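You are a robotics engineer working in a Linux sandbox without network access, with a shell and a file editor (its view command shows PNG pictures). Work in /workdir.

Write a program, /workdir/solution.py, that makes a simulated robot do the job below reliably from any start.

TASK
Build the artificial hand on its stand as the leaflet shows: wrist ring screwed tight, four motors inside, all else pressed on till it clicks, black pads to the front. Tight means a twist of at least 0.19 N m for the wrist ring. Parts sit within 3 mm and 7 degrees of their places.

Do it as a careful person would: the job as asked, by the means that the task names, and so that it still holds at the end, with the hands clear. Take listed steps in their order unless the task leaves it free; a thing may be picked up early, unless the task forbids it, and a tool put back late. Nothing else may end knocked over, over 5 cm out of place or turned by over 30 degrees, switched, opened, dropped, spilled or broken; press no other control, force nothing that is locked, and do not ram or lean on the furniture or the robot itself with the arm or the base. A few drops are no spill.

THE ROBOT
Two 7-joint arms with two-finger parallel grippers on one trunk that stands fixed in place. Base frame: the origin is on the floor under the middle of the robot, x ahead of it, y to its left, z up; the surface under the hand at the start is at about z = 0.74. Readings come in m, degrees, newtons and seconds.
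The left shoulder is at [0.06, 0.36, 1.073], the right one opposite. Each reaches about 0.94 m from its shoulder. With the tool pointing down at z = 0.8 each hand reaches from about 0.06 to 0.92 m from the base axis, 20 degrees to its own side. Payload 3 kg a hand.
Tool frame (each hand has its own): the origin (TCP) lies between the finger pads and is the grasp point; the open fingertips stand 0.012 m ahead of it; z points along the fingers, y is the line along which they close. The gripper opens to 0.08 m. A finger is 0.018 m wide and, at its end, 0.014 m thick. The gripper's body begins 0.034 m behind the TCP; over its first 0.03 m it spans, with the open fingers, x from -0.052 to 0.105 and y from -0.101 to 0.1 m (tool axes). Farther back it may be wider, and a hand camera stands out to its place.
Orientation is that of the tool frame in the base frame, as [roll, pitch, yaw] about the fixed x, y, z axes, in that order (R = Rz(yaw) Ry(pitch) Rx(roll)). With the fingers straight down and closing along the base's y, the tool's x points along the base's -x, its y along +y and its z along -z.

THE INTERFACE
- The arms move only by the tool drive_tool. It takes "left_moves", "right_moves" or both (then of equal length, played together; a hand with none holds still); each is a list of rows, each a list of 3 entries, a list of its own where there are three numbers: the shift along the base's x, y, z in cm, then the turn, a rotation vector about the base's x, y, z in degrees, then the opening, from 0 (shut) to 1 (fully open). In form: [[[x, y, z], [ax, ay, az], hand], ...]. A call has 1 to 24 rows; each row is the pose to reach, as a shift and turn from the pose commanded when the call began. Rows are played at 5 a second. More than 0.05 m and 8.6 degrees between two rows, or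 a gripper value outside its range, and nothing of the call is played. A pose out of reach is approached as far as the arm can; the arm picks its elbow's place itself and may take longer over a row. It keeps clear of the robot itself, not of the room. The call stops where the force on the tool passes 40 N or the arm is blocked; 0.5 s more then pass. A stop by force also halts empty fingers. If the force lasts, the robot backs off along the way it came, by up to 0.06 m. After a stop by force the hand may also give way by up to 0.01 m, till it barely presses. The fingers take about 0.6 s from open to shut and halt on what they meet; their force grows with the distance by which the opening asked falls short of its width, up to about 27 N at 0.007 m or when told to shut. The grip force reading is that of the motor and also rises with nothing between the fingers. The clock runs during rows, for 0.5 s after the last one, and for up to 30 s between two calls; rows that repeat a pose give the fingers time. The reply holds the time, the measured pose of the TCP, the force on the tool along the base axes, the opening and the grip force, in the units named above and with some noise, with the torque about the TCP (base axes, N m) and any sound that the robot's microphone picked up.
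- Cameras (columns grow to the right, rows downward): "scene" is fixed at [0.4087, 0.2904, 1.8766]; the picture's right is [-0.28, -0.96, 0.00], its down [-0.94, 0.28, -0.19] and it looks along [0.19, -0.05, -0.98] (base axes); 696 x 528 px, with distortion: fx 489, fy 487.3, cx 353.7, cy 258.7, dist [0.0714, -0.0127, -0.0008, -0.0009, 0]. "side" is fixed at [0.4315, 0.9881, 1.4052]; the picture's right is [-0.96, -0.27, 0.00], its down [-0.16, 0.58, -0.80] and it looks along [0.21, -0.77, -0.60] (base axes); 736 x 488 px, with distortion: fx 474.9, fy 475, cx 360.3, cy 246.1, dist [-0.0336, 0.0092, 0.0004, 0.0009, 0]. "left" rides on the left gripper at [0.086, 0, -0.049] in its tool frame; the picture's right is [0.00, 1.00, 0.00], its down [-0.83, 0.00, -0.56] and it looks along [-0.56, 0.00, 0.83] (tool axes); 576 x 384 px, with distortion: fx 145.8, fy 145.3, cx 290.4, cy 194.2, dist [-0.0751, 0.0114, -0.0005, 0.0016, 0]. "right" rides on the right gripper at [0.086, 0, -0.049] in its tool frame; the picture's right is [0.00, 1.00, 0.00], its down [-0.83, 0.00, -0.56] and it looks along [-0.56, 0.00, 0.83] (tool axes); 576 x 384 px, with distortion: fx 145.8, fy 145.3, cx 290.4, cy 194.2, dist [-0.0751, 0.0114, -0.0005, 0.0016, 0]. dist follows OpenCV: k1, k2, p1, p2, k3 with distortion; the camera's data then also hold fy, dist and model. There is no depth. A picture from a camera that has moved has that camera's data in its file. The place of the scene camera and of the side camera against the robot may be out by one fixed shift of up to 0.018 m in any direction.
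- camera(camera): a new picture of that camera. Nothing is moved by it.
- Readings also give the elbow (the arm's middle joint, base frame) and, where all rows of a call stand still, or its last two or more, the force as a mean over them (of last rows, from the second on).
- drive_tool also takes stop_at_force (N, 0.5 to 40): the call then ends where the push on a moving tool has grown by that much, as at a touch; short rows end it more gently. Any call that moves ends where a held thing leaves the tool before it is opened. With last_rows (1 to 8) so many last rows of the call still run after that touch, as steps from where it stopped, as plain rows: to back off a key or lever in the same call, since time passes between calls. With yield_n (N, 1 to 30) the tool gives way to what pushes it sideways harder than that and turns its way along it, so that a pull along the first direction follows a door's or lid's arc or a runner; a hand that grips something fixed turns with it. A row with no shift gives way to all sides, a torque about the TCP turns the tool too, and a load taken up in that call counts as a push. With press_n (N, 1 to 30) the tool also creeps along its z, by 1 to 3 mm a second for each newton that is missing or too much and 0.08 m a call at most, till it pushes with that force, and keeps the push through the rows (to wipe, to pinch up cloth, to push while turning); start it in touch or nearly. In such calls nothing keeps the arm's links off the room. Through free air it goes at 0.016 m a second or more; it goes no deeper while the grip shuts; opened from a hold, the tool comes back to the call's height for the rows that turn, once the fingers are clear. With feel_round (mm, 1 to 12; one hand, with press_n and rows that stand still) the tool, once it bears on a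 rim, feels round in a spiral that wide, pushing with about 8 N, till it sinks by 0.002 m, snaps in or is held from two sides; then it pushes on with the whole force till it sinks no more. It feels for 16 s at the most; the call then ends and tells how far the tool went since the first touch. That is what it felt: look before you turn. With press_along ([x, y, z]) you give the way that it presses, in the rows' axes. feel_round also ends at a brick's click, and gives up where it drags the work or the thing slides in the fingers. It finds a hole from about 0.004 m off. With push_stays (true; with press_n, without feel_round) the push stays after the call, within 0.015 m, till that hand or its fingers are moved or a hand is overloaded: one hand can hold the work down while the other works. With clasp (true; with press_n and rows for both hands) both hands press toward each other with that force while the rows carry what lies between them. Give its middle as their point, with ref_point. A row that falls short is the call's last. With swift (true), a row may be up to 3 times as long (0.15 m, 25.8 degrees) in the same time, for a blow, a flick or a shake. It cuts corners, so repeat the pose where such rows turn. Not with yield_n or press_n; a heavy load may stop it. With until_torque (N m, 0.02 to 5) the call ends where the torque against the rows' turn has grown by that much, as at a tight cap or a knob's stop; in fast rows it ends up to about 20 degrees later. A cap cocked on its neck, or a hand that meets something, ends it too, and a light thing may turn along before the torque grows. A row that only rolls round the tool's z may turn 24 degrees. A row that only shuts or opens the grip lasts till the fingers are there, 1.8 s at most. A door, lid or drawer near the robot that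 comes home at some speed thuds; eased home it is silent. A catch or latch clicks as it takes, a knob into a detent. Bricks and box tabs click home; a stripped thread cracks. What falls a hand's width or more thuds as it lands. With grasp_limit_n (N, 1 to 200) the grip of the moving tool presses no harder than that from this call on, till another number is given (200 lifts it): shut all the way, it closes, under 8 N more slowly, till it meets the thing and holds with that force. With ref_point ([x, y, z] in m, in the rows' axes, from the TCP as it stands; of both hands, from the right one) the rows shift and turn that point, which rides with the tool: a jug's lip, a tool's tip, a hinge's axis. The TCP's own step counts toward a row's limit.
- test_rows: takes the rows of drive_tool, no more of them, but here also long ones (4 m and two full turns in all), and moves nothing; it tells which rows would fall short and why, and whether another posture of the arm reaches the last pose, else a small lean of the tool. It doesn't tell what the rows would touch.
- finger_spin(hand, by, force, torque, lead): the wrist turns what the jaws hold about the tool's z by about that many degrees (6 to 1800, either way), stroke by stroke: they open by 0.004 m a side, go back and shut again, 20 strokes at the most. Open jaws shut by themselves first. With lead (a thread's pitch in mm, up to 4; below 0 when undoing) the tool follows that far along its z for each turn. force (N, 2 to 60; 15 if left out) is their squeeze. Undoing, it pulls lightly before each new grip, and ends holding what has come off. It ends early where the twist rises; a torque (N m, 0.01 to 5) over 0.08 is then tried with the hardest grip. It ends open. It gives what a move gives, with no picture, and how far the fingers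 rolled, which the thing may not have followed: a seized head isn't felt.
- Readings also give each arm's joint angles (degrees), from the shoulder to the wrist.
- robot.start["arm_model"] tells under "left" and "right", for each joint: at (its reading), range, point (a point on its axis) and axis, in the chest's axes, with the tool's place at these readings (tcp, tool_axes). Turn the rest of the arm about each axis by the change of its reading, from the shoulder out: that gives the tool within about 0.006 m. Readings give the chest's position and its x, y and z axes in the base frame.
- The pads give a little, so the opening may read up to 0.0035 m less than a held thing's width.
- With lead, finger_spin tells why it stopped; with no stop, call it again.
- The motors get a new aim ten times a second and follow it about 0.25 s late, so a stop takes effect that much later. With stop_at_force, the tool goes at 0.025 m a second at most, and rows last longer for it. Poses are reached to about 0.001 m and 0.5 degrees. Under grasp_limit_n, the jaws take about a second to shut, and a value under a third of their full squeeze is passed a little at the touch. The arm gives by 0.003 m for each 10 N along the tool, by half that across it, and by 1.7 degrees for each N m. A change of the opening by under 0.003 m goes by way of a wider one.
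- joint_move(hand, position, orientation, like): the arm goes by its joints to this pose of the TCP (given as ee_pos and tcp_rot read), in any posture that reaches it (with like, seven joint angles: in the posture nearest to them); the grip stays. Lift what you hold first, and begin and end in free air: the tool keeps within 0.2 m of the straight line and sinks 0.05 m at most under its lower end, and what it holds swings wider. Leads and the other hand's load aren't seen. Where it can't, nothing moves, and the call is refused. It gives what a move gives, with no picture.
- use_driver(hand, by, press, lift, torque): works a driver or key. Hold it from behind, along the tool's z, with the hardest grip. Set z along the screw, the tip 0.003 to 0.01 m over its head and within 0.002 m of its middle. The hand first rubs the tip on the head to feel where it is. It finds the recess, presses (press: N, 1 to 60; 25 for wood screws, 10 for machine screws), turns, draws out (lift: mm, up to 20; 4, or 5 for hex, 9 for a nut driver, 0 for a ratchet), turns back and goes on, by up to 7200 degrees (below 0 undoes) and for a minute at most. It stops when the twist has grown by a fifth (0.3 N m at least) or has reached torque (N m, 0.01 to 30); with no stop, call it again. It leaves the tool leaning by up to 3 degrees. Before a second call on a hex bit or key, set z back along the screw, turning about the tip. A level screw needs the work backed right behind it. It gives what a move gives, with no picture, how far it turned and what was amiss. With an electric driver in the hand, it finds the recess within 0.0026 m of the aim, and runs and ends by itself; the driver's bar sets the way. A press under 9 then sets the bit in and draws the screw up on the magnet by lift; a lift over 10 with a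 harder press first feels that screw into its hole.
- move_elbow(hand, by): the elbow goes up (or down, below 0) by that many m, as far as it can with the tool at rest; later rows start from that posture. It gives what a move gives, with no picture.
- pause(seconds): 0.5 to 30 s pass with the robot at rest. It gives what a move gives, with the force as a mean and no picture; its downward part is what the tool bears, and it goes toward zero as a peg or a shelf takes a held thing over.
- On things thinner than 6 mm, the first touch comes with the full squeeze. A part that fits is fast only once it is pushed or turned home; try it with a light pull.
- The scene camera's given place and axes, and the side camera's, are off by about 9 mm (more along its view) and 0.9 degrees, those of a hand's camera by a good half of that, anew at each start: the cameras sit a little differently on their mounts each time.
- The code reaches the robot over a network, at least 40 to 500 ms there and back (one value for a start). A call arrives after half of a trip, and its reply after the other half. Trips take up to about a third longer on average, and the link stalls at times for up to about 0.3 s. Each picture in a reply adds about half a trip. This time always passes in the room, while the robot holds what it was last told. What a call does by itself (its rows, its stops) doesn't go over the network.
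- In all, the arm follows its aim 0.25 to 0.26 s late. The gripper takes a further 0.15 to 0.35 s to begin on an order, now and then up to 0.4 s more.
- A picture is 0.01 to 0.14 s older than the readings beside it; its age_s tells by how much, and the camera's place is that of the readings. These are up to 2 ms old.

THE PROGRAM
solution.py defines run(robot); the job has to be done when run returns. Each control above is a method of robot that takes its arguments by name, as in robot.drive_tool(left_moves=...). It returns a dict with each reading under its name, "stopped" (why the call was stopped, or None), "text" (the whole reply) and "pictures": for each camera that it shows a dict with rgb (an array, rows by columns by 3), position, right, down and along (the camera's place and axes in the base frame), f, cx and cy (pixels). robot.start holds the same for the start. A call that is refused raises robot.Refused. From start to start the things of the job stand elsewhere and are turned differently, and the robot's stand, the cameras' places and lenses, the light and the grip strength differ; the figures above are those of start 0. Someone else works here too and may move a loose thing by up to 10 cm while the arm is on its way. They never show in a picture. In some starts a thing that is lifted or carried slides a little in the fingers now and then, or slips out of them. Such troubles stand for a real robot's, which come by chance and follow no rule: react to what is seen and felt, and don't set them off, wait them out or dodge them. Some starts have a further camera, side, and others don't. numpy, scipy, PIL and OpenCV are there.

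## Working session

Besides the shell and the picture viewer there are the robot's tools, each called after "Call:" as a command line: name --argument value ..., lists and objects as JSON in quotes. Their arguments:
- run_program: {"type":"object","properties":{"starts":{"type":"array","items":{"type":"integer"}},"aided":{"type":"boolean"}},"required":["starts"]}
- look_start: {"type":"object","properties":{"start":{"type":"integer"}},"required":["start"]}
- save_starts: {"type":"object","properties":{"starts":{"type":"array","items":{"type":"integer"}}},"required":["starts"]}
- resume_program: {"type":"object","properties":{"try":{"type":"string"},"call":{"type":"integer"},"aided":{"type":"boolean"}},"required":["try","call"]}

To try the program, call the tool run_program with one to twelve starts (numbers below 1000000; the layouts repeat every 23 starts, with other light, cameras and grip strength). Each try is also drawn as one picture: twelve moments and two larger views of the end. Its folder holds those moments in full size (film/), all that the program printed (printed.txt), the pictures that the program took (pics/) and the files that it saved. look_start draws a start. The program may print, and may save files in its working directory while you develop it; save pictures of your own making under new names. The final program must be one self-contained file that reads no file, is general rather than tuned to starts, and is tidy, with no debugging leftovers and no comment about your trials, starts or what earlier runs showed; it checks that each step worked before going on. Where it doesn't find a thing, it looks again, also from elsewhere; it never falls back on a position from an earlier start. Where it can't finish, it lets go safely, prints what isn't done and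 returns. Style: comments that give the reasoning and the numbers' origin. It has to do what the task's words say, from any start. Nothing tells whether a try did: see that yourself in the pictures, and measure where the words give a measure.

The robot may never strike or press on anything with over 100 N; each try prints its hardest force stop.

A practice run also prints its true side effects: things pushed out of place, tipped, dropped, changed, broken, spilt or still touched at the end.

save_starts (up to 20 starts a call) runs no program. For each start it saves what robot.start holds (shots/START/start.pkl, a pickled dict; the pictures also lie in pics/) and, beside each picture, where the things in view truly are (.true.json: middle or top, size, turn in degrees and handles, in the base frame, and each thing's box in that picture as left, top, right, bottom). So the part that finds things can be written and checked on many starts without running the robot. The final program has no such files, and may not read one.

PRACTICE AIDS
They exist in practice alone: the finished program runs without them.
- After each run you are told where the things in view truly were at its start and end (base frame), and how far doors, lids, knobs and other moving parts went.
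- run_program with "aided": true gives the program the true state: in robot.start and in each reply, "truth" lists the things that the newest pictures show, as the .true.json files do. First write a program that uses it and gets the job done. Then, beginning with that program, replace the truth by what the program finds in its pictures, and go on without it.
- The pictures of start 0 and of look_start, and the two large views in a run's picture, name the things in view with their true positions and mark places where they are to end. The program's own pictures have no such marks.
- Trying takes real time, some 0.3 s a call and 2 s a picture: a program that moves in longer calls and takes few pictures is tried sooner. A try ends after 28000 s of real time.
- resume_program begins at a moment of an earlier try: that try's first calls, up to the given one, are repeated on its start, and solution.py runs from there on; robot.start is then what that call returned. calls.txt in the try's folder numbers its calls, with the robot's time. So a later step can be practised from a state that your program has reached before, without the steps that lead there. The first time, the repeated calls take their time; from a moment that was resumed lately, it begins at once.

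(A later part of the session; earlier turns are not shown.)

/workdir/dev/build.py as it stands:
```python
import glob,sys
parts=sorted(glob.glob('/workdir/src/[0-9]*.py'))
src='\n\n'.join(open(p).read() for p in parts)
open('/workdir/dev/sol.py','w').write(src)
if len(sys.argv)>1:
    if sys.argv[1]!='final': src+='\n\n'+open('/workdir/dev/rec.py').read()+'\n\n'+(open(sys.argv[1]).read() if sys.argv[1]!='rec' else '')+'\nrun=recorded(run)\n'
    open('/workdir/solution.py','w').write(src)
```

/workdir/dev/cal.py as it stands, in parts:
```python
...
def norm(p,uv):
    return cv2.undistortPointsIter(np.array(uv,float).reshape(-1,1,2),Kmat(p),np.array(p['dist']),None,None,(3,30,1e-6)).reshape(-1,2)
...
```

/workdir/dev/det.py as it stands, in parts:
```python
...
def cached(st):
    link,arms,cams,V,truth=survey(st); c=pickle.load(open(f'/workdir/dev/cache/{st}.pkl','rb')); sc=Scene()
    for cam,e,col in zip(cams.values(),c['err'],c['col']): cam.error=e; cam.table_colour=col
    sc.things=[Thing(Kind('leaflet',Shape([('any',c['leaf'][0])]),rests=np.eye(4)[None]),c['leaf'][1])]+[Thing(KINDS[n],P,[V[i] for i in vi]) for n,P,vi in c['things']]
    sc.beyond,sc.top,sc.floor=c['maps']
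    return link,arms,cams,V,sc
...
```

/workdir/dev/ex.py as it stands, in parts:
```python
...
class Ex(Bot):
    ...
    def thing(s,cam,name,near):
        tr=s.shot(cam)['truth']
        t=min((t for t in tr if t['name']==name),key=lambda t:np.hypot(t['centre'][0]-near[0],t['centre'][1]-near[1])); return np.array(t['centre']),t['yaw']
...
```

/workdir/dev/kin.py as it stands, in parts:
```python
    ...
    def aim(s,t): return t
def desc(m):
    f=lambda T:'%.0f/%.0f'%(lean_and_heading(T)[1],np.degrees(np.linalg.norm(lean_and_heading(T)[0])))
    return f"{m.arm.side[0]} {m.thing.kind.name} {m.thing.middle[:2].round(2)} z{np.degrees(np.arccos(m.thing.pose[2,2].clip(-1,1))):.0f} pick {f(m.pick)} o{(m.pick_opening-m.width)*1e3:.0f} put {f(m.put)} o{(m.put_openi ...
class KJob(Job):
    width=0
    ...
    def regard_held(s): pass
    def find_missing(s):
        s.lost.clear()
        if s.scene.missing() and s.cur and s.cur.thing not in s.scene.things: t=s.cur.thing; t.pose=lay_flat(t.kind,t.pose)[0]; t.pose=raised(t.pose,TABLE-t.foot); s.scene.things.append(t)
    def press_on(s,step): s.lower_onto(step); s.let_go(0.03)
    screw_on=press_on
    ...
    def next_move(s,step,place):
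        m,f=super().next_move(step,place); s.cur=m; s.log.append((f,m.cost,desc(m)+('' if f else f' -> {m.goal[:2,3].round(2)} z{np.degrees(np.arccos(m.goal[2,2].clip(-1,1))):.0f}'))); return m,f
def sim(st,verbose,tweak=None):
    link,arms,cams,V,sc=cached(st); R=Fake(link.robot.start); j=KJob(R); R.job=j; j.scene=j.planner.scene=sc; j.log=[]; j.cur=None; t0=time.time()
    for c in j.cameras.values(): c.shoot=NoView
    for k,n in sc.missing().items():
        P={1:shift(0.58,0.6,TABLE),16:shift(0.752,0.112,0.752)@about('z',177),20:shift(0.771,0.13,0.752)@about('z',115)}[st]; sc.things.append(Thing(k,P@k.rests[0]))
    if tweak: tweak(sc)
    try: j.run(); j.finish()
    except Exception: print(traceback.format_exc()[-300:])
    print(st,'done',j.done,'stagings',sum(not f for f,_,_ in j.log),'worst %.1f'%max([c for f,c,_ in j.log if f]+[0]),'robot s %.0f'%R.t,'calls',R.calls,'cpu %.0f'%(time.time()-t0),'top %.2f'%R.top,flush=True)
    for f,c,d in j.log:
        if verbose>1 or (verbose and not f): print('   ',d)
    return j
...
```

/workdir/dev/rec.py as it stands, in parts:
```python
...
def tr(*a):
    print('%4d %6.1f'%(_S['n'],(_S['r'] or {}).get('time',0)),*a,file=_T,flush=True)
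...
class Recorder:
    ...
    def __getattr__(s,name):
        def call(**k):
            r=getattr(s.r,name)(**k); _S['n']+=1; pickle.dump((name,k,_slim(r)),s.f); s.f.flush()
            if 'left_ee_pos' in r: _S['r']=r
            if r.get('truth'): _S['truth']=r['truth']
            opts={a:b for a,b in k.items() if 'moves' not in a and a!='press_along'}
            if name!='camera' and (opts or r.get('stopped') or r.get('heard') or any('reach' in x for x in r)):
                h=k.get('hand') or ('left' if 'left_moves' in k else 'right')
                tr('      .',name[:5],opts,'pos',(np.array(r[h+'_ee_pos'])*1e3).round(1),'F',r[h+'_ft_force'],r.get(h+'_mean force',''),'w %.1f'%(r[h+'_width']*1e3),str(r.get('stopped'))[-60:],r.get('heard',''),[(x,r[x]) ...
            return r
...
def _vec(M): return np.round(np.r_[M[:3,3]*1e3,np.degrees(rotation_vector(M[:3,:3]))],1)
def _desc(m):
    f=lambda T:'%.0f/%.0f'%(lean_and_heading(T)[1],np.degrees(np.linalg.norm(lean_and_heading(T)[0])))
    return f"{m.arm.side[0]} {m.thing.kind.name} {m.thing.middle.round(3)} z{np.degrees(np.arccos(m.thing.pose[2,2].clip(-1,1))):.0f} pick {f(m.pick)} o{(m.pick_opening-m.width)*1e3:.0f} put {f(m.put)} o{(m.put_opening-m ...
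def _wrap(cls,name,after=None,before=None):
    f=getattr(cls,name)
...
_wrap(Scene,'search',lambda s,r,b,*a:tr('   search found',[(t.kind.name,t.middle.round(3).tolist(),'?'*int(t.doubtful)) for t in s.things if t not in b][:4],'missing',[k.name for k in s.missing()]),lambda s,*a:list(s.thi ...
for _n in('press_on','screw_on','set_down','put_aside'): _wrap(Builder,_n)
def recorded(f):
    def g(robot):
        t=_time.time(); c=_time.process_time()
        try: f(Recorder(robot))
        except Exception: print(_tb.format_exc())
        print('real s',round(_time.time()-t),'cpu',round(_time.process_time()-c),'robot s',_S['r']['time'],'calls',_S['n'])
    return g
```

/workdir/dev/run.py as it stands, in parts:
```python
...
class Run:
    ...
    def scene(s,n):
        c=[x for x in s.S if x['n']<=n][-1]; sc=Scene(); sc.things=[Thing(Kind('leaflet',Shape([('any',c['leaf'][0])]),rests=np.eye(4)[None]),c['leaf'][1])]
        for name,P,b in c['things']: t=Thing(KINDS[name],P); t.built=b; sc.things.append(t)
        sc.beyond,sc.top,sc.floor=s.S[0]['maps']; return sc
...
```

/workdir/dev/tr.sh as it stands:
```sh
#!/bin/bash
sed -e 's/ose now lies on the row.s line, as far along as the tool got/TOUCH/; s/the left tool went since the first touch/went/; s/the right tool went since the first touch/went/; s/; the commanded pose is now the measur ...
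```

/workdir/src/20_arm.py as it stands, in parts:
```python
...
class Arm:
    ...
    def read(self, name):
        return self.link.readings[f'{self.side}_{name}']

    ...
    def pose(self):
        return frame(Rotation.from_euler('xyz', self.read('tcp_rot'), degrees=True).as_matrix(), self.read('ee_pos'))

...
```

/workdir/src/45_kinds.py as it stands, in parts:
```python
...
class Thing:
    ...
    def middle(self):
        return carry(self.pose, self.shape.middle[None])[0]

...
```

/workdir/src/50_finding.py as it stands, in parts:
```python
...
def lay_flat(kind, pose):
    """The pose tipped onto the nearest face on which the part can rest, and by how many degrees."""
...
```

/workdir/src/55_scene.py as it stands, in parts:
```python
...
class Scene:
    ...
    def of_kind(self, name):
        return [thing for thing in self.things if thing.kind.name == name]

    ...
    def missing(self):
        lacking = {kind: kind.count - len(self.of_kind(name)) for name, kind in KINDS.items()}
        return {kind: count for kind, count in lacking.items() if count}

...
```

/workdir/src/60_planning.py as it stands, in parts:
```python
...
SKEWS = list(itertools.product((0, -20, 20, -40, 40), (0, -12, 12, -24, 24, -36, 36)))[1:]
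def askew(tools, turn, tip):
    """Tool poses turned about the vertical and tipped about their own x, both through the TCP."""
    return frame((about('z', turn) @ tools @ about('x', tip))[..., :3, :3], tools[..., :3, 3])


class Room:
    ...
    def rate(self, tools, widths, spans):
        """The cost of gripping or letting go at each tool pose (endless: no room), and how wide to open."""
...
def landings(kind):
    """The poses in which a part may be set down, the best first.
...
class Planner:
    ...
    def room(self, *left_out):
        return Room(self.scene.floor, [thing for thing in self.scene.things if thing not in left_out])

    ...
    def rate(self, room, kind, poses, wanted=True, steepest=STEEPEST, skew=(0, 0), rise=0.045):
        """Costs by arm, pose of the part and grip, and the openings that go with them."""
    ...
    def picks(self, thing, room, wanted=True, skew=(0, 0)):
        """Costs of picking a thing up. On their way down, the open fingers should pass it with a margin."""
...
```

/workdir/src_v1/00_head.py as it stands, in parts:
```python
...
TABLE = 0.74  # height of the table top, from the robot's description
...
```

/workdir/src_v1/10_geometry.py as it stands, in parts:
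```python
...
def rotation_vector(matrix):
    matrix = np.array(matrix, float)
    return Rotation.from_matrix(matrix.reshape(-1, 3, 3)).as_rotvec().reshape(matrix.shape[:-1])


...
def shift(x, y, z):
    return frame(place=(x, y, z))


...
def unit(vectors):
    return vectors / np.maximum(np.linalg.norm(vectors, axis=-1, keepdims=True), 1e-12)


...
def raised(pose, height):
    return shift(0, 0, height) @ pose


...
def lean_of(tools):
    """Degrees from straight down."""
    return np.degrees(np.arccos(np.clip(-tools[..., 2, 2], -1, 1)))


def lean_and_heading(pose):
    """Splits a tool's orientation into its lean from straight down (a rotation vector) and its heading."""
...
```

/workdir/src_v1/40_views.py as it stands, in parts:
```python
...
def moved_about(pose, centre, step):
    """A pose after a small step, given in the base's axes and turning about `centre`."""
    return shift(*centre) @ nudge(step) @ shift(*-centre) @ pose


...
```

```bash
cd /workdir/dev; python - <<'E'
s=open('rec.py').read()
s=s.replace("""def _desc(m):
    f=lambda T:'%.0f/%.0f'%(lean_and_heading(T)[1],np.degrees(np.linalg.norm(lean_and_heading(T)[0])))
""","""def _desc(m):
    f=lambda T:'%.0f/%.0f'%(lean_and_heading(T)[1],np.degrees(np.linalg.norm(lean_and_heading(T)[0])))
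    if isinstance(m,Shove): return f"SHOVE {m.arm.side[0]} {m.thing.kind.name} {m.thing.middle.round(3)} z{np.degrees(np.arccos(m.thing.pose[2,2].clip(-1,1))):.0f} tool {f(m.start)} {m.start[:3,3].round(3)} -> {m.end[:3,3].round(3)} c{m.cost:.1f}"
""")
s=s.replace("{'' if m.skew is None else ' SKEW'+str(np.degrees(rotation_vector(m.skew[:3,:3])).round())}","{' SKEW'+str(m.skew) if any(m.skew) else ''}")
s=s.replace("for _n in('press_on','screw_on','set_down','put_aside'): _wrap(Builder,_n)","""for _n in('press_on','screw_on','set_down','put_aside','shove'): _wrap(Builder,_n)
_wrap(Builder,'ring_gap',lambda s,r,b:tr('   ring gap %.1f'%(r*1e3)))
_wrap(Worker,'park',lambda s,r,b,a:tr('   parked',a.side,b,np.degrees(a.joints).round()),lambda s,a:np.degrees(a.joints).round())
_wrap(Worker,'travel')
import resource""")
s=s.replace("'calls',_S['n'])","'calls',_S['n'],'MB',resource.getrusage(resource.RUSAGE_SELF).ru_maxrss//1024)")
s=s.replace("if name!='camera' and (opts","opts={a:b for a,b in opts.items() if a not in('like','position','orientation')}\n            if name!='camera' and (opts")
open('rec.py','w').write(s)
s=open('kin.py').read()
s=s.replace("""def desc(m):
    f=lambda T:'%.0f/%.0f'%(lean_and_heading(T)[1],np.degrees(np.linalg.norm(lean_and_heading(T)[0])))
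""","""def desc(m):
    f=lambda T:'%.0f/%.0f'%(lean_and_heading(T)[1],np.degrees(np.linalg.norm(lean_and_heading(T)[0])))
    if isinstance(m,Shove): return f"SHOVE {m.arm.side[0]} {m.thing.kind.name} {m.thing.middle.round(3)} z{np.degrees(np.arccos(m.thing.pose[2,2].clip(-1,1))):.0f} tool {f(m.start)} {m.start[:3,3].round(3)} -> {m.end[:3,3].round(3)} c{m.cost:.1f}"
""")
s=s.replace("{'' if m.skew is None else ' SKEW'+str(np.degrees(rotation_vector(m.skew[:3,:3])).round())}","{' SKEW'+str(m.skew) if any(m.skew) else ''}")
s=s.replace("""    def find_missing(s):
        s.lost.clear()
        if s.scene.missing() and s.cur and s.cur.thing not in s.scene.things: t=s.cur.thing; t.pose=lay_flat(t.kind,t.pose)[0]; t.pose=raised(t.pose,TABLE-t.foot); s.scene.things.append(t)
""","""    def find_missing(s): s.find_lost()
    def find_lost(s):
        s.lost.clear()
        while s.gone:
            t=s.gone.pop(); t.pose=lay_flat(t.kind,t.pose)[0]; t.pose=raised(t.pose,TABLE-t.foot); t.cleared=False; s.scene.things.append(t)
    def lose(s,t): s.gone.append(t); super().lose(t)
    def shove(s,m):
        super().shove(m); d=(m.end-m.start)[:3,3]; t=m.thing; t.pose=shift(*(d-0.008*unit(d)))@t.pose
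        if max(landings(t.kind), key=lambda l: (l[0] @ t.kind.twins)[:, 2, :3].dot(t.pose[2, :3]).max())[1]>8: t.pose=moved_about(t.pose,t.middle,np.r_[0,0,0,np.cross([0,0,1],unit(d))*np.pi/2])
""")
s=s.replace("j.log=[];","j.log=[]; j.gone=[];")
s=s.replace("desc(m)+('' if f else","desc(m)+('' if f or isinstance(m,Shove) else")
open('kin.py','w').write(s)
E
python build.py; export OMP_NUM_THREADS=1; (python kin.py 1 15 17 6 0 1 2 3 4 5 7 8 9 > k1.log 2>&1 &) ; timeout 560 python kin.py 1 10 11 12 13 14 16 18 19 20 21 22 > k2.log 2>&1; cat k1.log k2.log
```

```text
palm: no way to grip it was found
palm: no way to grip it was found
palm: no way to grip it was found
palm: no way to grip it was found
palm: no way to grip it was found
palm: no way to grip it was found
palm: no way to grip it was found
palm: no way to grip it was found
palm: no way to grip it was found
palm: no way to grip it was found
palm: no way to grip it was found
palm: no way to grip it was found
 try: j.run(); j.finish()
         ~~~~~^^
  File "/workdir/dev/sol.py", line 2061, in run
    self.carry_out(step)
    ~~~~~~~~~~~~~~^^^^^^
  File "/workdir/dev/sol.py", line 2095, in carry_out
    raise Trouble(f'the {step.kind.name} could not be fitted')
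sol.Trouble: the palm could not be fitted

15 done 1 stagings 0 worst 1.3 robot s 26 calls 12 cpu 22 top 0.84
17 done 18 stagings 6 worst 3.9 robot s 563 calls 266 cpu 31 top 1.02
    l palm [0.89 0.19] z0 pick -17/10 o12 put -105/10 o12 tcp[ 0. 31. 53.] w39 c7.4 -> [0.6  0.25] z0
    r battery [ 0.84 -0.04] z0 pick 59/30 o12 put 60/30 o12 tcp[ 3. -0. 37.] w13 c6.1 -> [0.69 0.21] z0
    l finger link [0.72 0.66] z90 pick -61/30 o12 put 105/60 o12 tcp[ 0.  8. 32.] w18 c7.5 -> [0.81 0.33] z0
    r fingertip [ 0.61 -0.24] z0 pick 111/0 o12 put 60/0 o12 tcp[-0. -2. 27.] w18 c3.8 -> [0.71 0.05] z0
    r fingertip [ 0.75 -0.31] z0 pick 55/5 o12 put 165/5 o12 tcp[-0. -2. 24.] w18 c3.9 -> [0.73 0.05] z0
    r fingertip [ 0.72 -0.37] z0 pick -48/5 o12 put 75/5 o12 tcp[-0. -2. 24.] w18 c4.0 -> [0.73 0.05] z0
6 done 18 stagings 7 worst 7.2 robot s 601 calls 282 cpu 28 top 1.02
    l palm [0.91 0.19] z0 pick -71/40 o12 put -75/40 o12 tcp[-29.  -1.  65.] w34 c9.9 -> [0.6  0.14] z0
    l thumb link [0.77 0.09] z0 pick -12/5 o12 put -60/5 o12 tcp[ 8. -1. 39.] w22 c8.1 -> [0.83 0.23] z0
    r battery [ 0.74 -0.23] z0 pick -12/0 o12 put 45/0 o12 tcp[-0.  0. 35.] w13 c7.7 -> [0.67 0.05] z0
    r finger link [0.62 0.27] z90 pick 70/30 o12 put -165/60 o12 tcp[10. -1. 33.] w20 c9.4 -> [0.71 0.23] z0
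    r fingertip [ 0.73 -0.15] z0 pick -36/0 o12 put 60/0 o12 tcp[-0. -2. 24.] w18 c3.9 -> [0.71 0.01] z0
    r fingertip [ 0.83 -0.26] z0 pick 86/5 o12 put 165/5 o12 tcp[-0. -2. 24.] w18 c4.1 -> [0.73 0.01] z0
    l fingertip [ 0.8  -0.07] z90 pick -175/50 o13 put -63/41 o20 tcp[-10.  -4.  36.] w19 c12.5 -> [0.69 0.07] z0
0 done 18 stagings 4 worst 7.9 robot s 512 calls 245 cpu 19 top 1.02
    r battery [0.65 0.04] z0 pick 51/0 o12 put 45/0 o12 tcp[-0.  0. 32.] w13 c2.7 -> [0.63 0.03] z0
    r fingertip [0.79 0.02] z0 pick -170/50 o8 put -90/50 o12 tcp[ 0.  8. 32.] w18 c11.3 -> [ 0.71 -0.01] z0
    l knuckle bar [0.88 0.09] z0 pick -54/20 o12 put -90/20 o12 tcp[25. -1. 21.] w32 c8.7 -> [0.83 0.25] z0
    r fingertip [ 0.92 -0.21] z0 pick 20/30 o12 put 90/30 o12 tcp[-0. -8. 34.] w18 c6.6 -> [0.67 0.01] z0
1 done 18 stagings 5 worst 4.2 robot s 534 calls 252 cpu 17 top 1.02
    l finger link [0.81 0.09] z0 pick 3/10 o12 put -0/10 o12 tcp[ 0. -1. 27.] w20 c4.3 -> [0.59 0.05] z0
    l battery [0.85 0.03] z0 pick 157/30 o12 put -120/30 o12 tcp[-2. -0. 35.] w13 c4.1 -> [0.73 0.23] z0
    l finger link [0.66 0.33] z90 pick 4/30 o12 put 75/60 o12 tcp[ 0.  8. 32.] w18 c7.4 -> [0.65 0.23] z0
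    r fingertip [ 0.79 -0.19] z0 pick 116/0 o12 put 165/0 o12 tcp[ 0. -2. 24.] w18 c3.9 -> [0.67 0.01] z0
    r fingertip [ 0.85 -0.09] z0 pick 41/31 o20 put 13/31 o20 tcp[ 0. -2. 25.] w19 c5.8 -> [0.67 0.01] z0
2 done 18 stagings 2 worst 12.9 robot s 467 calls 222 cpu 16 top 1.03
    r battery [ 0.8  -0.22] z0 pick 137/0 o12 put 15/0 o12 tcp[-0.  0. 35.] w13 c2.5 -> [0.71 0.03] z0
    r fingertip [ 0.71 -0.19] z0 pick 47/0 o12 put 165/0 o12 tcp[ 0. -2. 24.] w18 c4.0 -> [0.67 0.07] z0
3 done 18 stagings 8 worst 3.3 robot s 608 calls 293 cpu 33 top 1.02
    l palm [0.82 0.22] z0 pick -28/5 o12 put -135/5 o12 tcp[ 1. -1. 69.] w34 c2.8 -> [0.81 0.31] z0
    l battery [0.82 0.05] z0 pick -144/20 o12 put -150/20 o12 tcp[ 2.  0. 38.] w13 c3.1 -> [0.73 0.03] z0
    l thumb tip [ 0.87 -0.01] z0 pick 157/40 o12 put -135/40 o12 tcp[ 0.  3. 24.] w20 c6.8 -> [ 0.73 -0.05] z0
    l finger link [0.93 0.32] z0 pick -15/30 o12 put -30/30 o12 tcp[-0. -5. 35.] w18 c5.6 -> [0.79 0.31] z0
    l finger link [0.77 0.65] z90 pick -91/10 o12 put -165/56 o12 tcp[-0. -9. 29.] w18 c10.8 -> [0.77 0.33] z24
    r fingertip [ 0.7 -0.3] z0 pick 128/0 o12 put 165/0 o12 tcp[ 0. -2. 24.] w18 c3.9 -> [0.67 0.05] z0
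    r fingertip [ 0.76 -0.18] z0 pick 23/10 o12 put 30/10 o12 tcp[-0. -2. 24.] w18 c3.9 -> [0.75 0.01] z0
    r fingertip [ 0.85 -0.11] z0 pick 51/20 o12 put 45/20 o12 tcp[-0. -3. 27.] w18 c4.5 -> [0.77 0.01] z0
4 done 18 stagings 5 worst 4.1 robot s 548 calls 258 cpu 27 top 1.02
    l palm [0.81 0.16] z0 pick -33/5 o12 put -165/5 o12 tcp[ 1. -1. 69.] w34 c2.8 -> [ 0.64 -0.02] z0
    r battery [ 0.72 -0.18] z0 pick 89/0 o12 put 60/0 o12 tcp[-0.  0. 32.] w13 c2.2 -> [ 0.65 -0.01] z0
    l finger link [0.77 0.48] z90 pick -123/20 o12 put -165/58 o12 tcp[ 8. -1. 30.] w20 c9.6 -> [0.63 0.17] z12
    l fingertip [0.66 0.06] z0 pick -8/0 o12 put -15/0 o12 tcp[-0. -2. 24.] w18 c3.3 -> [0.63 0.09] z0
    r fingertip [ 0.79 -0.06] z0 pick 73/10 o12 put 75/10 o12 tcp[ 0. -1. 27.] w18 c4.3 -> [0.67 0.01] z0
5 done 18 stagings 3 worst 10.6 robot s 479 calls 230 cpu 24 top 1.03
10 done 18 stagings 4 worst 4.0 robot s 501 calls 242 cpu 23 top 1.03
    l finger link [0.72 0.11] z0 pick 36/5 o12 put -75/5 o12 tcp[ 1. -1. 39.] w20 c5.0 -> [0.59 0.07] z0
    l battery [0.83 0.05] z0 pick 147/20 o12 put -150/20 o12 tcp[ 3.  0. 40.] w13 c4.1 -> [0.83 0.25] z0
    r thumb tip [ 0.81 -0.37] z0 pick 140/0 o12 put 60/0 o12 tcp[-0. -0. 19.] w20 c1.9 -> [ 0.63 -0.01] z0
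    r fingertip [ 0.78 -0.18] z0 pick 151/0 o12 put 45/0 o12 tcp[-0. -2. 24.] w18 c3.9 -> [0.63 0.11] z0
11 done 18 stagings 2 worst 6.2 robot s 428 calls 209 cpu 14 top 1.02
    l fingertip [0.81 0.07] z0 pick -87/10 o20 put -75/10 o20 tcp[-0. -2. 25.] w19 c4.1 -> [ 0.73 -0.01] z0
    r fingertip [ 0.78 -0.21] z0 pick 125/0 o12 put 60/0 o12 tcp[-0. -2. 24.] w18 c3.9 -> [0.67 0.07] z0
12 done 18 stagings 2 worst 7.4 robot s 481 calls 225 cpu 16 top 1.02
    l battery [0.77 0.09] z0 pick -86/0 o12 put -135/0 o12 tcp[-0. -0. 34.] w32 c2.6 -> [0.75 0.03] z0
    r fingertip [ 0.82 -0.33] z0 pick 30/0 o12 put 120/0 o12 tcp[ 0. -2. 24.] w18 c3.8 -> [0.73 0.01] z0
13 done 18 stagings 5 worst 3.5 robot s 528 calls 253 cpu 25 top 1.02
    l fingertip [0.83 0.04] z0 pick 171/20 o34 put -15/20 o12 tcp[ 0. -0. 27.] w18 c4.7 SKEW(-40, 0) -> [0.63 0.11] z0
    r battery [ 0.69 -0.26] z0 pick 81/0 o12 put 15/0 o12 tcp[-0.  0. 35.] w13 c2.7 -> [ 0.71 -0.01] z0
    l finger link [0.75 0.19] z0 pick -92/20 o12 put -135/20 o12 tcp[ 0. -1. 27.] w20 c5.0 -> [0.75 0.25] z0
    l finger link [0.9  0.59] z0 pick -22/40 o12 put -105/40 o12 tcp[ 6. -1. 34.] w20 c8.0 -> [0.79 0.27] z0
    l fingertip [0.69 0.18] z0 pick -49/10 o12 put -15/10 o12 tcp[-0. -2. 24.] w18 c3.4 -> [0.63 0.15] z0
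14 done 18 stagings 4 worst 3.3 robot s 505 calls 240 cpu 19 top 1.02
    r battery [ 0.85 -0.31] z0 pick -18/5 o12 put 30/5 o12 tcp[ 0. -0. 35.] w13 c2.8 -> [ 0.71 -0.03] z0
    l finger link [0.67 0.13] z0 pick -18/0 o12 put -120/0 o12 tcp[-0. -0. 27.] w18 c3.2 -> [0.63 0.13] z0
    l fingertip [0.67 0.06] z0 pick -20/5 o12 put -15/5 o12 tcp[-0. -2. 24.] w18 c3.3 -> [0.63 0.09] z0
    r fingertip [ 0.8 -0.1] z0 pick -18/5 o12 put 75/5 o12 tcp[-0. -2. 24.] w18 c3.9 -> [0.67 0.01] z0
16 done 18 stagings 5 worst 3.7 robot s 526 calls 253 cpu 26 top 1.02
    l palm [0.68 0.18] z0 pick -96/5 o12 put -150/5 o12 tcp[-1. -1. 69.] w34 c2.8 -> [0.6 0.2] z0
    l fingertip [0.75 0.11] z0 pick -93/5 o12 put -45/5 o12 tcp[ 0. -1. 30.] w18 c3.4 -> [0.65 0.11] z0
    l knuckle bar [ 0.81 -0.  ] z0 pick -52/20 o12 put -30/20 o12 tcp[ 3. -1. 18.] w32 c3.2 -> [0.77 0.01] z0
    l finger link [0.89 0.33] z0 pick 6/20 o12 put -30/20 o12 tcp[ 0.  0. 27.] w18 c3.9 -> [0.83 0.31] z0
    r fingertip [ 0.69 -0.28] z81 pick 171/31 o12 put 135/50 o12 tcp[ 0.  5. 30.] w18 c7.4 -> [0.67 0.07] z0
18 done 18 stagings 6 worst 5.6 robot s 564 calls 265 cpu 26 top 1.03
    l palm [0.8  0.19] z0 pick -58/5 o12 put 30/5 o12 tcp[ 1. -1. 69.] w34 c2.8 -> [0.76 0.26] z0
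    r battery [ 0.86 -0.31] z0 pick -14/10 o12 put 90/10 o12 tcp[-0.  0. 32.] w13 c2.9 -> [ 0.69 -0.01] z0
    l finger link [0.66 0.13] z0 pick 8/0 o12 put -120/0 o12 tcp[-0. -0. 27.] w18 c2.9 -> [0.63 0.13] z0
    l finger link [0.84 0.39] z90 pick -21/0 o12 put -165/0 o12 tcp[-0. -6. 27.] w18 c11.4 -> [0.85 0.3 ] z90
    l finger link [0.83 0.29] z90 pick 15/30 o12 put -165/60 o12 tcp[ -0. -10.  33.] w18 c7.6 -> [0.83 0.29] z0
    r fingertip [ 0.87 -0.15] z0 pick 20/22 o20 put 13/22 o20 tcp[ 0. -2. 25.] w19 c5.1 -> [0.67 0.01] z0
19 done 18 stagings 4 worst 5.2 robot s 495 calls 236 cpu 17 top 1.03
    l knuckle bar [0.76 0.04] z0 pick 168/0 o12 put -60/0 o12 tcp[-0. -1. 16.] w32 c3.0 -> [0.73 0.03] z0
    l thumb tip [0.64 0.08] z0 pick 10/0 o12 put -120/0 o12 tcp[-0. -0. 19.] w20 c1.4 -> [0.63 0.03] z0
    l finger link [0.88 0.53] z0 pick -15/20 o12 put -30/20 o12 tcp[-0. -2. 33.] w18 c4.2 -> [0.83 0.31] z0
    r fingertip [ 0.79 -0.13] z0 pick -46/0 o12 put 60/0 o12 tcp[-0. -2. 24.] w18 c4.0 -> [0.67 0.07] z0
20 done 18 stagings 4 worst 6.0 robot s 503 calls 241 cpu 15 top 1.03
    l fingertip [0.77 0.13] z0 pick -67/9 o20 put -150/9 o20 tcp[ 0. -4. 34.] w19 c5.6 -> [0.65 0.27] z0
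    l finger link [0.87 0.16] z0 pick -180/20 o12 put -165/20 o12 tcp[-1. -1. 30.] w20 c4.6 -> [0.85 0.37] z0
    l finger link [0.86 0.26] z0 pick -134/20 o12 put -120/20 o12 tcp[-0. -1. 30.] w18 c4.0 -> [0.85 0.31] z0
    l fingertip [0.8  0.02] z0 pick -142/40 o12 put 165/40 o12 tcp[ 0.  2. 29.] w18 c7.1 -> [0.67 0.07] z0
21 done 18 stagings 4 worst 3.3 robot s 518 calls 243 cpu 20 top 1.02
    l thumb link [0.74 0.26] z0 pick -69/28 o35 put 151/28 o35 tcp[12.  1. 35.] w18 c4.9 -> [0.63 0.17] z0
    r fingertip [ 0.8 -0.1] z0 pick 26/13 o20 put 106/13 o20 tcp[-0. -2. 25.] w19 c4.3 -> [0.73 0.01] z0
    r fingertip [ 0.81 -0.03] z0 pick 93/13 o20 put 61/13 o20 tcp[-0. -2. 25.] w19 c4.5 -> [0.77 0.01] z0
    l fingertip [ 0.55 -0.23] z94 pick 7/34 o12 put 180/60 o12 tcp[ -0. -14.  32.] w18 c10.3 -> [0.63 0.17] z0
22 done 18 stagings 4 worst 3.5 robot s 514 calls 245 cpu 21 top 1.02
    l battery [0.67 0.16] z0 pick -29/0 o12 put -30/0 o12 tcp[-0.  0. 35.] w13 c1.9 -> [0.65 0.09] z0
    r fingertip [ 0.72 -0.22] z0 pick 128/0 o12 put 180/0 o12 tcp[ 0. -2. 24.] w18 c3.9 -> [0.69 0.03] z0
    r fingertip [ 0.89 -0.21] z0 pick 38/31 o20 put 28/31 o20 tcp[ 0. -2. 25.] w19 c6.2 -> [0.67 0.07] z0
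    r fingertip [ 0.71 -0.12] z81 pick 104/31 o12 put 135/50 o12 tcp[ 0.  5. 30.] w18 c7.3 -> [0.67 0.07] z0
```

```bash
cd /workdir/dev; cat k1.log | tail -22; ls ../runs | tail -15; ./tr.sh 025_start38 2>/dev/null | head -60 | cut -c1-180; ls -d ../runs/*start38*
```

```text
    r battery [ 0.72 -0.18] z0 pick 89/0 o12 put 60/0 o12 tcp[-0.  0. 32.] w13 c2.2 -> [ 0.65 -0.01] z0
    l finger link [0.77 0.48] z90 pick -123/20 o12 put -165/58 o12 tcp[ 8. -1. 30.] w20 c9.6 -> [0.63 0.17] z12
    l fingertip [0.66 0.06] z0 pick -8/0 o12 put -15/0 o12 tcp[-0. -2. 24.] w18 c3.3 -> [0.63 0.09] z0
    r fingertip [ 0.79 -0.06] z0 pick 73/10 o12 put 75/10 o12 tcp[ 0. -1. 27.] w18 c4.3 -> [0.67 0.01] z0
5 done 18 stagings 3 worst 10.6 robot s 479 calls 230 cpu 24 top 1.03
    l palm [0.73 0.06] z0 pick -104/5 o12 put -75/5 o12 tcp[ 1. -1. 69.] w34 c2.7 -> [0.64 0.08] z0
    l knuckle bar [0.84 0.07] z0 pick 111/30 o12 put -75/30 o12 tcp[ 4. -1. 17.] w32 c4.4 -> [0.65 0.25] z0
    r fingertip [ 0.74 -0.24] z0 pick -45/0 o12 put 45/0 o12 tcp[-0. -2. 24.] w18 c3.9 -> [0.65 0.09] z0
7 done 18 stagings 4 worst 3.4 robot s 517 calls 246 cpu 24 top 1.02
    l palm [0.79 0.07] z0 pick -2/5 o12 put -60/5 o12 tcp[-1. -1. 69.] w34 c2.7 -> [0.62 0.26] z0
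    r knuckle bar [ 0.88 -0.04] z0 pick -177/30 o12 put -150/30 o12 tcp[26. -1. 17.] w32 c7.2 -> [0.65 0.25] z0
    l finger link [0.55 0.49] z90 pick -8/30 o12 put 45/60 o12 tcp[ 0.  8. 32.] w18 c7.5 -> [0.65 0.27] z0
    r fingertip [ 0.75 -0.02] z0 pick 143/0 o12 put 60/0 o12 tcp[-0. -2. 24.] w18 c3.9 -> [0.67 0.07] z0
8 done 18 stagings 5 worst 5.5 robot s 534 calls 253 cpu 24 top 1.02
    l thumb link [0.81 0.17] z0 pick 19/0 o12 put -75/0 o12 tcp[ 5. -1. 23.] w22 c2.7 -> [0.63 0.08] z0
    l battery [0.66 0.18] z0 pick 2/0 o12 put -60/0 o12 tcp[-0.  0. 35.] w13 c2.0 -> [0.79 0.29] z0
    r fingertip [ 0.8  -0.23] z0 pick 104/0 o12 put -0/0 o12 tcp[-0. -2. 24.] w18 c3.8 -> [0.69 0.03] z0
    r fingertip [ 0.76 -0.05] z0 pick 7/0 o12 put 120/0 o12 tcp[ 0. -2. 24.] w18 c3.9 -> [0.73 0.01] z0
    r fingertip [ 0.81 -0.15] z0 pick 88/5 o12 put 60/5 o12 tcp[-0. -2. 27.] w18 c4.0 -> [0.67 0.07] z0
9 done 18 stagings 2 worst 3.4 robot s 473 calls 222 cpu 13 top 1.02
    l finger link [0.69 0.53] z90 pick -6/30 o12 put -165/60 o12 tcp[10. -1. 33.] w20 c8.8 -> [0.75 0.33] z0
    r fingertip [0.75 0.01] z0 pick 74/5 o12 put 135/5 o12 tcp[ 0. -1. 27.] w18 c4.1 -> [0.63 0.17] z0
021_start2
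022_start2
023_start27
023_start28
023_start33
024_start15
025_start13
026_start26
026_start29
026_start32
026_start36
026_start38
026_start40
026_start41
026_start46
../runs/026_start38
```

```bash
cd /workdir/dev; ./tr.sh 026_start38 | head -50 | cut -c1-200; cat > t.py <<'E'
from kin import *
link,arms,cams,V,sc=cached(15)
pl=Planner(sc,arms); pl.working=arms[0]
t=sc.of_kind('palm')[0]; print(t.pose.round(3)); room=pl.room(t)
print([(o.kind.name,(o.middle-t.middle).round(3)) for o in sc.loose if o is not t and np.linalg.norm(o.middle-t.middle)<0.2])
g=t.kind.grips
for sk in [(0,0)]+SKEWS:
    c0,_=pl.rate(room,t.kind,t.pose[None],True,skew=sk); c,o=pl.picks(t,room,skew=sk)
    if np.isfinite(c0).any():
        k=(c0[0,0]+g.costs).argmin(); T=askew(t.pose@g.poses[k],*sk)
        print(sk,np.isfinite(c0).sum(),np.isfinite(c).sum(),(c0[0,0]+g.costs).min().round(1),(g.poses[k][:3,3]*1e3).round(),lean_of(T).round(),lean_and_heading(T)[1].round(),o[0,k].round(3))
E
OMP_NUM_THREADS=1 python t.py
```

```text
 49 80.4 search found [('stand', [0.76, 0.11, 0.777], ''), ('palm', [0.948, 0.369, 0.777], ''), ('knuckle bar', [0.656, 0.036, 0.758], ''), ('wrist ring', [0.831, 0.313, 0.75], '')] missing
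 49 80.4 search found missing
 57 101.0 moved: [('knuckle bar', array([0.656, 0.036, 0.758]))]
 57 101.0 search found missing ['knuckle bar']
 67 142.7 search found [('knuckle bar', [0.59, 0.085, 0.758], '')] missing
 67 142.7 stock [760.1 109.9 740. -0. -0. -90. ] missing
 67 142.7 STAGE l palm [0.948 0.369 0.777] z0 pick -81/46 o46 put -60/20 o12 tcp[29. -1. 71.] w34 c10.2 SKEW[-36. 6. -19.] -> [0.676 0.237 0.74 ]
 71 161.8 confirm moved [ 0.6 -0.3 0. -0. 0. 0. ] E [-0.2 -1.4 0.4] yaw 0.0 tilt 0.0/0
 73 165.9 {'sf': 4} pos [936.7 352.5 810.7] F [-0.4, -0.7, 0.2] w 79.9 
 77 173.3 !! pick the fingers did not close on the palm as meantTraceback (most recent call last):
  File "/workdir/dev/t.py", line 3, in <module>
    pl=Planner(sc,arms); pl.working=arms[0]
                                    ~~~~^^^
KeyError: 0
```

```bash
cd /workdir/dev; ./tr.sh 026_start38 | sed -n 10,50p | cut -c1-200; sed -i 's/pl=Planner(sc,arms)/arms=list(arms.values()); pl=Planner(sc,arms)/' t.py; OMP_NUM_THREADS=1 python t.py
```

```text
 77 173.3 !! pick the fingers did not close on the palm as meant
[[-0.09   0.996  0.     0.941]
 [-0.996 -0.09   0.     0.383]
 [ 0.    -0.     1.     0.74 ]
 [ 0.     0.     0.     1.   ]]
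[('wrist ring', array([-0.117, -0.056, -0.027])), ('motor', array([-0.188,  0.057, -0.018])), ('motor', array([-0.188,  0.011, -0.018]))]
(0, -36) 175 0 2.5 [ 2. -1. 69.] 37.0 -98.0 0.08
(0, 36) 141 0 2.8 [ 1. -1. 69.] 36.0 83.0 0.08
(-20, -24) 43 0 3.2 [ 6. -1. 70.] 38.0 -122.0 0.08
(-20, 24) 37 0 3.5 [ 6. -1. 70.] 38.0 58.0 0.08
(-20, -36) 129 0 2.7 [ 2. -1. 69.] 37.0 -118.0 0.08
(-20, 36) 104 0 2.6 [ 2. -1. 69.] 37.0 62.0 0.08
(20, -24) 16 0 4.3 [-6. -1. 70.] 38.0 -69.0 0.08
(20, 24) 23 0 4.6 [-6. -1. 70.] 38.0 111.0 0.08
(20, -36) 159 0 2.5 [-2. -1. 69.] 37.0 -72.0 0.08
(20, 36) 69 0 3.4 [-4. -1. 71.] 41.0 111.0 0.08
(-40, 0) 2 0 7.4 [11. -1. 70.] 50.0 -135.0 0.08
(-40, -12) 24 0 3.3 [ 8. -1. 69.] 41.0 -140.0 0.08
(-40, 12) 22 0 3.5 [ 8. -1. 69.] 41.0 40.0 0.08
(-40, -24) 54 0 3.0 [ 6. -1. 70.] 38.0 -142.0 0.08
(-40, 24) 40 0 3.0 [ 6. -1. 70.] 38.0 38.0 0.08
(-40, -36) 56 0 3.5 [ 4. -1. 71.] 41.0 -142.0 0.08
(-40, 36) 49 0 3.2 [ 4. -1. 71.] 41.0 38.0 0.08
(40, -12) 5 0 4.5 [-8. -1. 69.] 41.0 -51.0 0.08
(40, 12) 6 0 5.0 [-8. -1. 69.] 41.0 129.0 0.08
(40, -24) 47 0 3.1 [-6. -1. 70.] 38.0 -49.0 0.08
(40, 24) 29 0 3.7 [-8. -1. 69.] 46.0 134.0 0.08
(40, -36) 98 0 2.8 [-2. -1. 69.] 37.0 -52.0 0.08
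(40, 36) 18 0 4.0 [-8. -1. 69.] 52.0 138.0 0.08
```

```bash
cd /workdir/dev; cat ex.py; cat run.py; cat calls.py; sed -n 1,40p data.py; ls ../runs/026_start38 ../runs/026_start38/film; tail -12 ../runs/026_start38/calls.txt | cut -c1-200; cat ../runs/026_start38/printed.txt
```

```text
import sys; sys.path.insert(0,'/workdir/dev')
from lib import *
class Ex(Bot):
    "rows are taken from the measured pose"
    def __init__(s,robot):
        super().__init__(robot)
        if not hasattr(s,'kin'):
            st=pickle.load(open('/workdir/shots/0/start.pkl','rb'))
            s.kin={h:Kin(st['arm_model'][h],np.array(st['chest position'])) for h in s.grip}
        for h in s.grip:
            s.grip[h]=0 if s.last[h+'_gripper_force']>5 else s.last[h+'_width']/0.08
            s.grip[h]=min(1,s.grip[h])
    def go(s,h,*G,**k):
        s.cmd[h]=s.pose(h); r=s.move(h,*G,**k); s.goal=G[-1]; return r
    def fine(s,h,G,n=2,say=False):
        for i in range(n):
            s.go(h,G,hold=1)
            if say: print('   fine',np.round(1e3*(s.pose(h)-G)[:3,3],2),np.round(np.degrees(logr(s.pose(h)[:3,:3]@G[:3,:3].T)),2))
    def still(s,h,n=2,grip=None,**k):
        if grip is not None: s.grip[h]=grip
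        return s.call('drive_tool',**{h+'_moves':[[[0,0,0],[0,0,0],s.grip[h]]]*n},**k)
    def rel(s,h,d,**k):
        G=s.pose(h); G[:3,3]+=d; return s.go(h,G,**k)
    def up(s,h,z): 
        G=s.pose(h); G[2,3]=z; return s.go(h,G)
    def say(s,h,tag=''):
        L=s.last; print(tag,'t',L['time'],L[h+'_ee_pos'],L[h+'_tcp_rot'],'F',L.get(h+'_mean force',L[h+'_ft_force']),'w',L[h+'_width'],(L['stopped'] or '')[29:60],
            {k:v for k,v in L.items() if not k.startswith(('left_','right_','chest','left joints','right joints','stopped in')) and k not in('text','time','stopped','truth','pictures','arm_model','stops so far')} or '')
    def az(s,h):
        G=s.pose(h); a=np.degrees(np.arctan2(-G[1,0],-G[0,0]))
        if h=='left' and a>110: a-=360
        if h=='right' and a<-110: a+=360
        return a
    def via(s,h,p,z,az,tilt=0):
        G=s.pose(h); s.go(h,P((G[:2,3]+p[:2])/2,z,(s.az(h)+az)/2,tilt/2),P(p,z,az,tilt))
    def thing(s,cam,name,near):
        tr=s.shot(cam)['truth']
        t=min((t for t in tr if t['name']==name),key=lambda t:np.hypot(t['centre'][0]-near[0],t['centre'][1]-near[1])); return np.array(t['centre']),t['yaw']
def P(p,z,az,tilt=0): return T(Rz(az)@Ry(-tilt)@DOWN,[p[0],p[1],z])
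def pick(b,h,p,z,az,tilt=0,zt=0.88,w=0.6):
    b.grip[h]=w; b.via(h,p,max(zt,b.pose(h)[2,3]),az,tilt); b.go(h,P(p,z+0.04,az,tilt),hold=1); b.go(h,P(p,z,az,tilt),step=0.02,hold=1)
    b.still(h,1,grip=0); b.say(h,'shut')
def insert(b,h,Q,z,az,tilt=0,fs=(4,8,12,16,22,30),depth=0.03,feel=4,pull=True):
    b.go(h,P(Q,z,az,tilt),hold=1); b.go(h,P(Q,z,az,tilt),hold=1); b.shot(h,'over')
    b.go(h,P(Q,z-depth,az,tilt),step=0.004,stop_at_force=3); b.say(h,'touch')
    if feel: b.still(h,3,press_n=fs[0],feel_round=feel,press_along=[0,0,-1]); b.say(h,'feel')
    for f in fs:
        b.still(h,4,press_n=f,press_along=[0,0,-1]); b.say(h,'press %d'%f)
    b.shot(h,'pressed')
    b.still(h,4,press_n=1,press_along=[0,0,-1]); b.say(h,'ease')
    if pull:
        b.rel(h,[0,0,0.004],step=0.001,hold=2); b.say(h,'pull')
        b.rel(h,[0,0,-0.003],step=0.001,hold=2); b.say(h,'back')
def truth(b,h,name): print([(t['centre'],t['yaw'],t.get('tilt'),t.get('foot_top_z')) for t in b.shot(h,'after')['truth'] if t['name']==name])
def at(x,y,yaw,z=0.74): return T(Rz(yaw),[x,y,z])
def mm(*p): return T(None,np.array(p)*1e-3)
def lift(G,d): G=G.copy(); G[2,3]+=d; return G
def atz(G,z): G=G.copy(); G[2,3]=z; return G
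def gaz(h,G):
    a=np.degrees(np.arctan2(G[1,1],G[0,1]))-90
    return (a+230)%360-230 if h=='left' else (a+130)%360-130
def travel(b,h,G,z):
    A=b.pose(h); a0,a1=gaz(h,A),gaz(h,G)
    b.go(h,atz(A,z),P((A[:2,3]+G[:2,3])/2,z,(a0+a1)/2),atz(G,z))
def grab(b,h,G,w,z=0.95):
    b.grip[h]=w; travel(b,h,G,z); b.go(h,lift(G,0.035),hold=1); b.shot(h,'pre'); b.go(h,G,step=0.02,hold=1); b.say(h,'at'); b.still(h,1,grip=0); b.say(h,'shut'); b.rel(h,[0,0,0.04]); b.shot(h,'held')
def seat(b,h,G,depth,w,z=0.97,fs=(8,16),pull=True):
    travel(b,h,G,z); b.go(h,lift(G,depth+0.008),hold=1); b.go(h,lift(G,depth+0.004),hold=1); b.shot(h,'over'); print('goal',np.round(G[:3,3],4))
    b.go(h,lift(G,-0.003),step=0.004,stop_at_force=3); b.say(h,'touch')
    b.still(h,3,press_n=4,feel_round=4,press_along=[0,0,-1]); b.say(h,'feel')
    for f in fs:
        b.still(h,4,press_n=f,press_along=[0,0,-1]); b.say(h,'press %d'%f)
    if pull:
        b.still(h,4,press_n=1,press_along=[0,0,-1]); b.rel(h,[0,0,0.004],step=0.001,hold=2); b.say(h,'pull'); b.rel(h,[0,0,-0.002],step=0.001)
    b.still(h,2,grip=w); b.rel(h,[0,0,0.04]); b.shot(h,'after')
"loading a full run"
from data import *
def states(path):
    out=[]
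    with open(path+'/states.pkl','rb') as f:
        while True:
            try: out.append(pickle.load(f))
            except (EOFError,pickle.UnpicklingError): return out
class Run:
    def __init__(s,tag):
        s.path=sorted(glob.glob(f'/workdir/runs/{tag}*'))[0]; s.L=L=log(s.path); s.S=states(s.path)
        R=Replay(L); s.link=link=Link(R); s.arms={h:Arm(link,h) for h in('left','right')}; s.cams={h:Camera(a) for h,a in s.arms.items()}; s.V={}
        for i,(n,k,r) in enumerate(L):
            if 'left_ee_pos' in r: link.readings=r
            if n=='camera' and k['camera'] in s.cams: R.i=i; s.V[i]=s.cams[k['camera']].shoot()
        if s.S:
            for c,e,col in zip(s.cams.values(),s.S[0]['err'],s.S[0]['col']): c.error=e; c.table_colour=col
    def scene(s,n):
        c=[x for x in s.S if x['n']<=n][-1]; sc=Scene(); sc.things=[Thing(Kind('leaflet',Shape([('any',c['leaf'][0])]),rests=np.eye(4)[None]),c['leaf'][1])]
        for name,P,b in c['things']: t=Thing(KINDS[name],P); t.built=b; sc.things.append(t)
        sc.beyond,sc.top,sc.floor=s.S[0]['maps']; return sc
    def tool(s,i,h):
        r=s.L[i][2]; return frame(Rotation.from_euler('xyz', r[h+'_tcp_rot'], degrees=True).as_matrix(), r[h+'_ee_pos'])
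    def crop(s,i,scale=4,box=(236,170,346,300)):
        im=s.V[i].rgb[box[1]:box[3],box[0]:box[2]]; im=cv2.resize(im,None,fx=scale,fy=scale,interpolation=cv2.INTER_CUBIC); im=np.clip(255*(im/255.)**0.7,0,255).astype(np.uint8)
        cv2.putText(im,str(i),(2,14),0,0.5,(255,255,0),1); return im
"calls.py tag from to name: readings and the truth of the named thing per call"
from data import *
path=sorted(glob.glob(f'/workdir/runs/{sys.argv[1]}*'))[0]; L=log(path); rd=L[0][2]; h='left'
for i,(n,k,r) in enumerate(L[:int(sys.argv[3])+1]):
    if 'left_ee_pos' in r: rd=r
    h=k.get('hand') or k.get('camera') or ('left' if 'left_moves' in k else 'right')
    if i<int(sys.argv[2]) or h not in('left','right'): continue
    T=frame(Rotation.from_euler('xyz', rd[h+'_tcp_rot'], degrees=True).as_matrix(), rd[h+'_ee_pos'])
    ts=[t for t in r.get('truth') or [] if sys.argv[4] in t['name']]; t=min(ts,key=lambda t:np.linalg.norm(t['centre']-T[:3,3]),default=None)
    print(i,'%.1f'%rd['time'],n[:5],h[0],len(k.get(h+'_moves',[])),{a:b for a,b in k.items() if 'moves' not in a and 'along' not in a and a!='camera'} or '',(T[:3,3]*1e3).round(1),'%.0f/%.0f'%(lean_and_heading(T)[1],lean_of(T)),'w %.1f g %.0f'%(rd[h+'_width']*1e3,rd[h+'_gripper_force']),'F',rd[h+'_ft_force'],r.get('heard',''),(str(r.get('stopped'))[:70] if r.get('stopped') else ''),[(x,str(r[x])[:150]) for x in r if 'reach' in x] or '',t and (t['centre'],t['yaw'],t['tilt'],carry(inverse(T),np.array([t['centre']]))[0].round(4)*1e3))
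import sys,glob,pickle; sys.path.insert(0,'/workdir/dev')
import numpy as np, cv2
from sheet import sheet
def log(path):
    out=[]
    with open(path if path.endswith('.pkl') else path+'/log.pkl','rb') as f:
        while True:
            try:
                out.append(pickle.load(f))
                for p in (out[-1][2].get('pictures') or {}).values():
                    if p['rgb'].ndim<3: p['rgb']=cv2.imdecode(p['rgb'],1)
            except (EOFError,pickle.UnpicklingError): return out
import sol, time
from sol import *
np.set_printoptions(precision=4,suppress=True,linewidth=200)
RUNS={int(p.split('start')[-1]):p for p in sorted(glob.glob('/workdir/runs/01[789]_start*'))}
class Replay:
    class Refused(Exception): pass
    def __init__(s,L): s.L=L; s.start=L[0][2]; s.i=1
    def camera(s,camera): return s.L[s.i][2]
def survey(st):
    L=log(RUNS[st]); R=Replay(L); link=Link(R); arms={s:Arm(link,s) for s in('left','right')}; cams={s:Camera(a) for s,a in arms.items()}; V=[]; truth=None
    for i,(n,k,r) in enumerate(L):
        if 'left_ee_pos' in r: link.readings=r
        if n=='camera' and k['camera'] in cams: R.i=i; V.append(cams[k['camera']].shoot())
        if n=='camera' and k['camera']=='scene': truth=r['truth']
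    return link,arms,cams,V,truth
def vec(M): return np.round(np.r_[M[:3,3]*1e3,np.degrees(rotation_vector(M[:3,:3]))],2)
SH={'finger motor':MOTOR,'wrist ring':RING,'hand palm':PALM,'knuckle bar':BAR,'finger link':LINK,'fingertip':TIP,'thumb link':THUMB_LINK}
def calibrated(st):
    link,arms,cams,V,truth=survey(st); c=pickle.load(open('/workdir/dev/cal.pkl','rb'))[st]
    for cam,e in zip(cams.values(),c['err']): cam.error=e
    return link,arms,cams,V,truth,c
def scatter(sets,xr,yr,size=480,tag=''):
    im=np.full((size,size,3),255,np.uint8)
    for x in np.linspace(*xr,8)[1:-1]: u=int((x-xr[0])/(xr[1]-xr[0])*size); im[:,u]=225; cv2.putText(im,'%.2f'%x,(u-14,size-4),0,0.35,(0,0,0),1)
    for y in np.linspace(*yr,8)[1:-1]: v=int((yr[1]-y)/(yr[1]-yr[0])*size); im[v]=225; cv2.putText(im,'%.2f'%y,(2,v),0,0.35,(0,0,0),1)
    for x,y,c in sets:
        u=((x-xr[0])/(xr[1]-xr[0])*size).astype(int); v=((yr[1]-y)/(yr[1]-yr[0])*size).astype(int); ok=(u>=0)&(v>=0)&(u<size)&(v<size); im[v[ok],u[ok]]=c
    cv2.putText(im,tag,(50,14),0,0.5,(0,0,0),1); return im
../runs/026_start38:
calls.txt
film
film.png
log.pkl
pics
printed.txt
solution.py
states.pkl
trace.txt

../runs/026_start38/film:
00_0s.png
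01_11s.png
02_24s.png
03_37s.png
04_49s.png
05_60s.png
06_73s.png
07_91s.png
08_117s.png
09_137s.png
10_164s.png
11_173s.png
66 142.7 s drive_tool
67 143.1 s camera
68 154.9 s drive_tool
69 158.8 s drive_tool
70 161.8 s drive_tool
71 162.2 s camera
72 163.8 s drive_tool
73 165.9 s drive_tool
74 168.2 s drive_tool
75 170.2 s drive_tool
76 172.1 s drive_tool
77 173.3 s drive_tool
wrist ring: the fingers did not close on the palm as meant
Traceback (most recent call last):
  File "solution.py", line 2134, in g
    try: f(Recorder(robot))
         ~^^^^^^^^^^^^^^^^^
  File "solution.py", line 2065, in run
    job.run()
    ~~~~~~~^^
  File "solution.py", line 1948, in run
    self.carry_out(step)
    ~~~~~~~~~~~~~~^^^^^^
  File "solution.py", line 1959, in carry_out
    self.find_missing()
    ~~~~~~~~~~~~~~~~~^^
  File "solution.py", line 1739, in find_missing
    self.search(self.look_at(spot, 4, back, height))
    ~~~~~~~~~~~^^^^^^^^^^^^^^^^^^^^^^^^^^^^^^^^^^^^^
  File "solution.py", line 1747, in search
    self.notice(views)
    ~~~~~~~~~~~^^^^^^^
  File "solution.py", line 1707, in notice
    self.lost += [thing.middle for thing in self.scene.drop_moved(views)]
                                            ~~~~~~~~~~~~~~~~~~~~~^^^^^^^
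  File "solution.py", line 2110, in g
    try: r=f(s,*a,**k)
           ~^^^^^^^^^^
  File "solution.py", line 1318, in drop_moved
    gain, area = np.array([item.gain(thing.kind, thing.pose[None], afresh=True)[:, 0] for item in evidence]).T
    ^^^^^^^^^^
ValueError: not enough values to unpack (expected 2, got 0)

real s 607 cpu 79 robot s 173.3 calls 77
```

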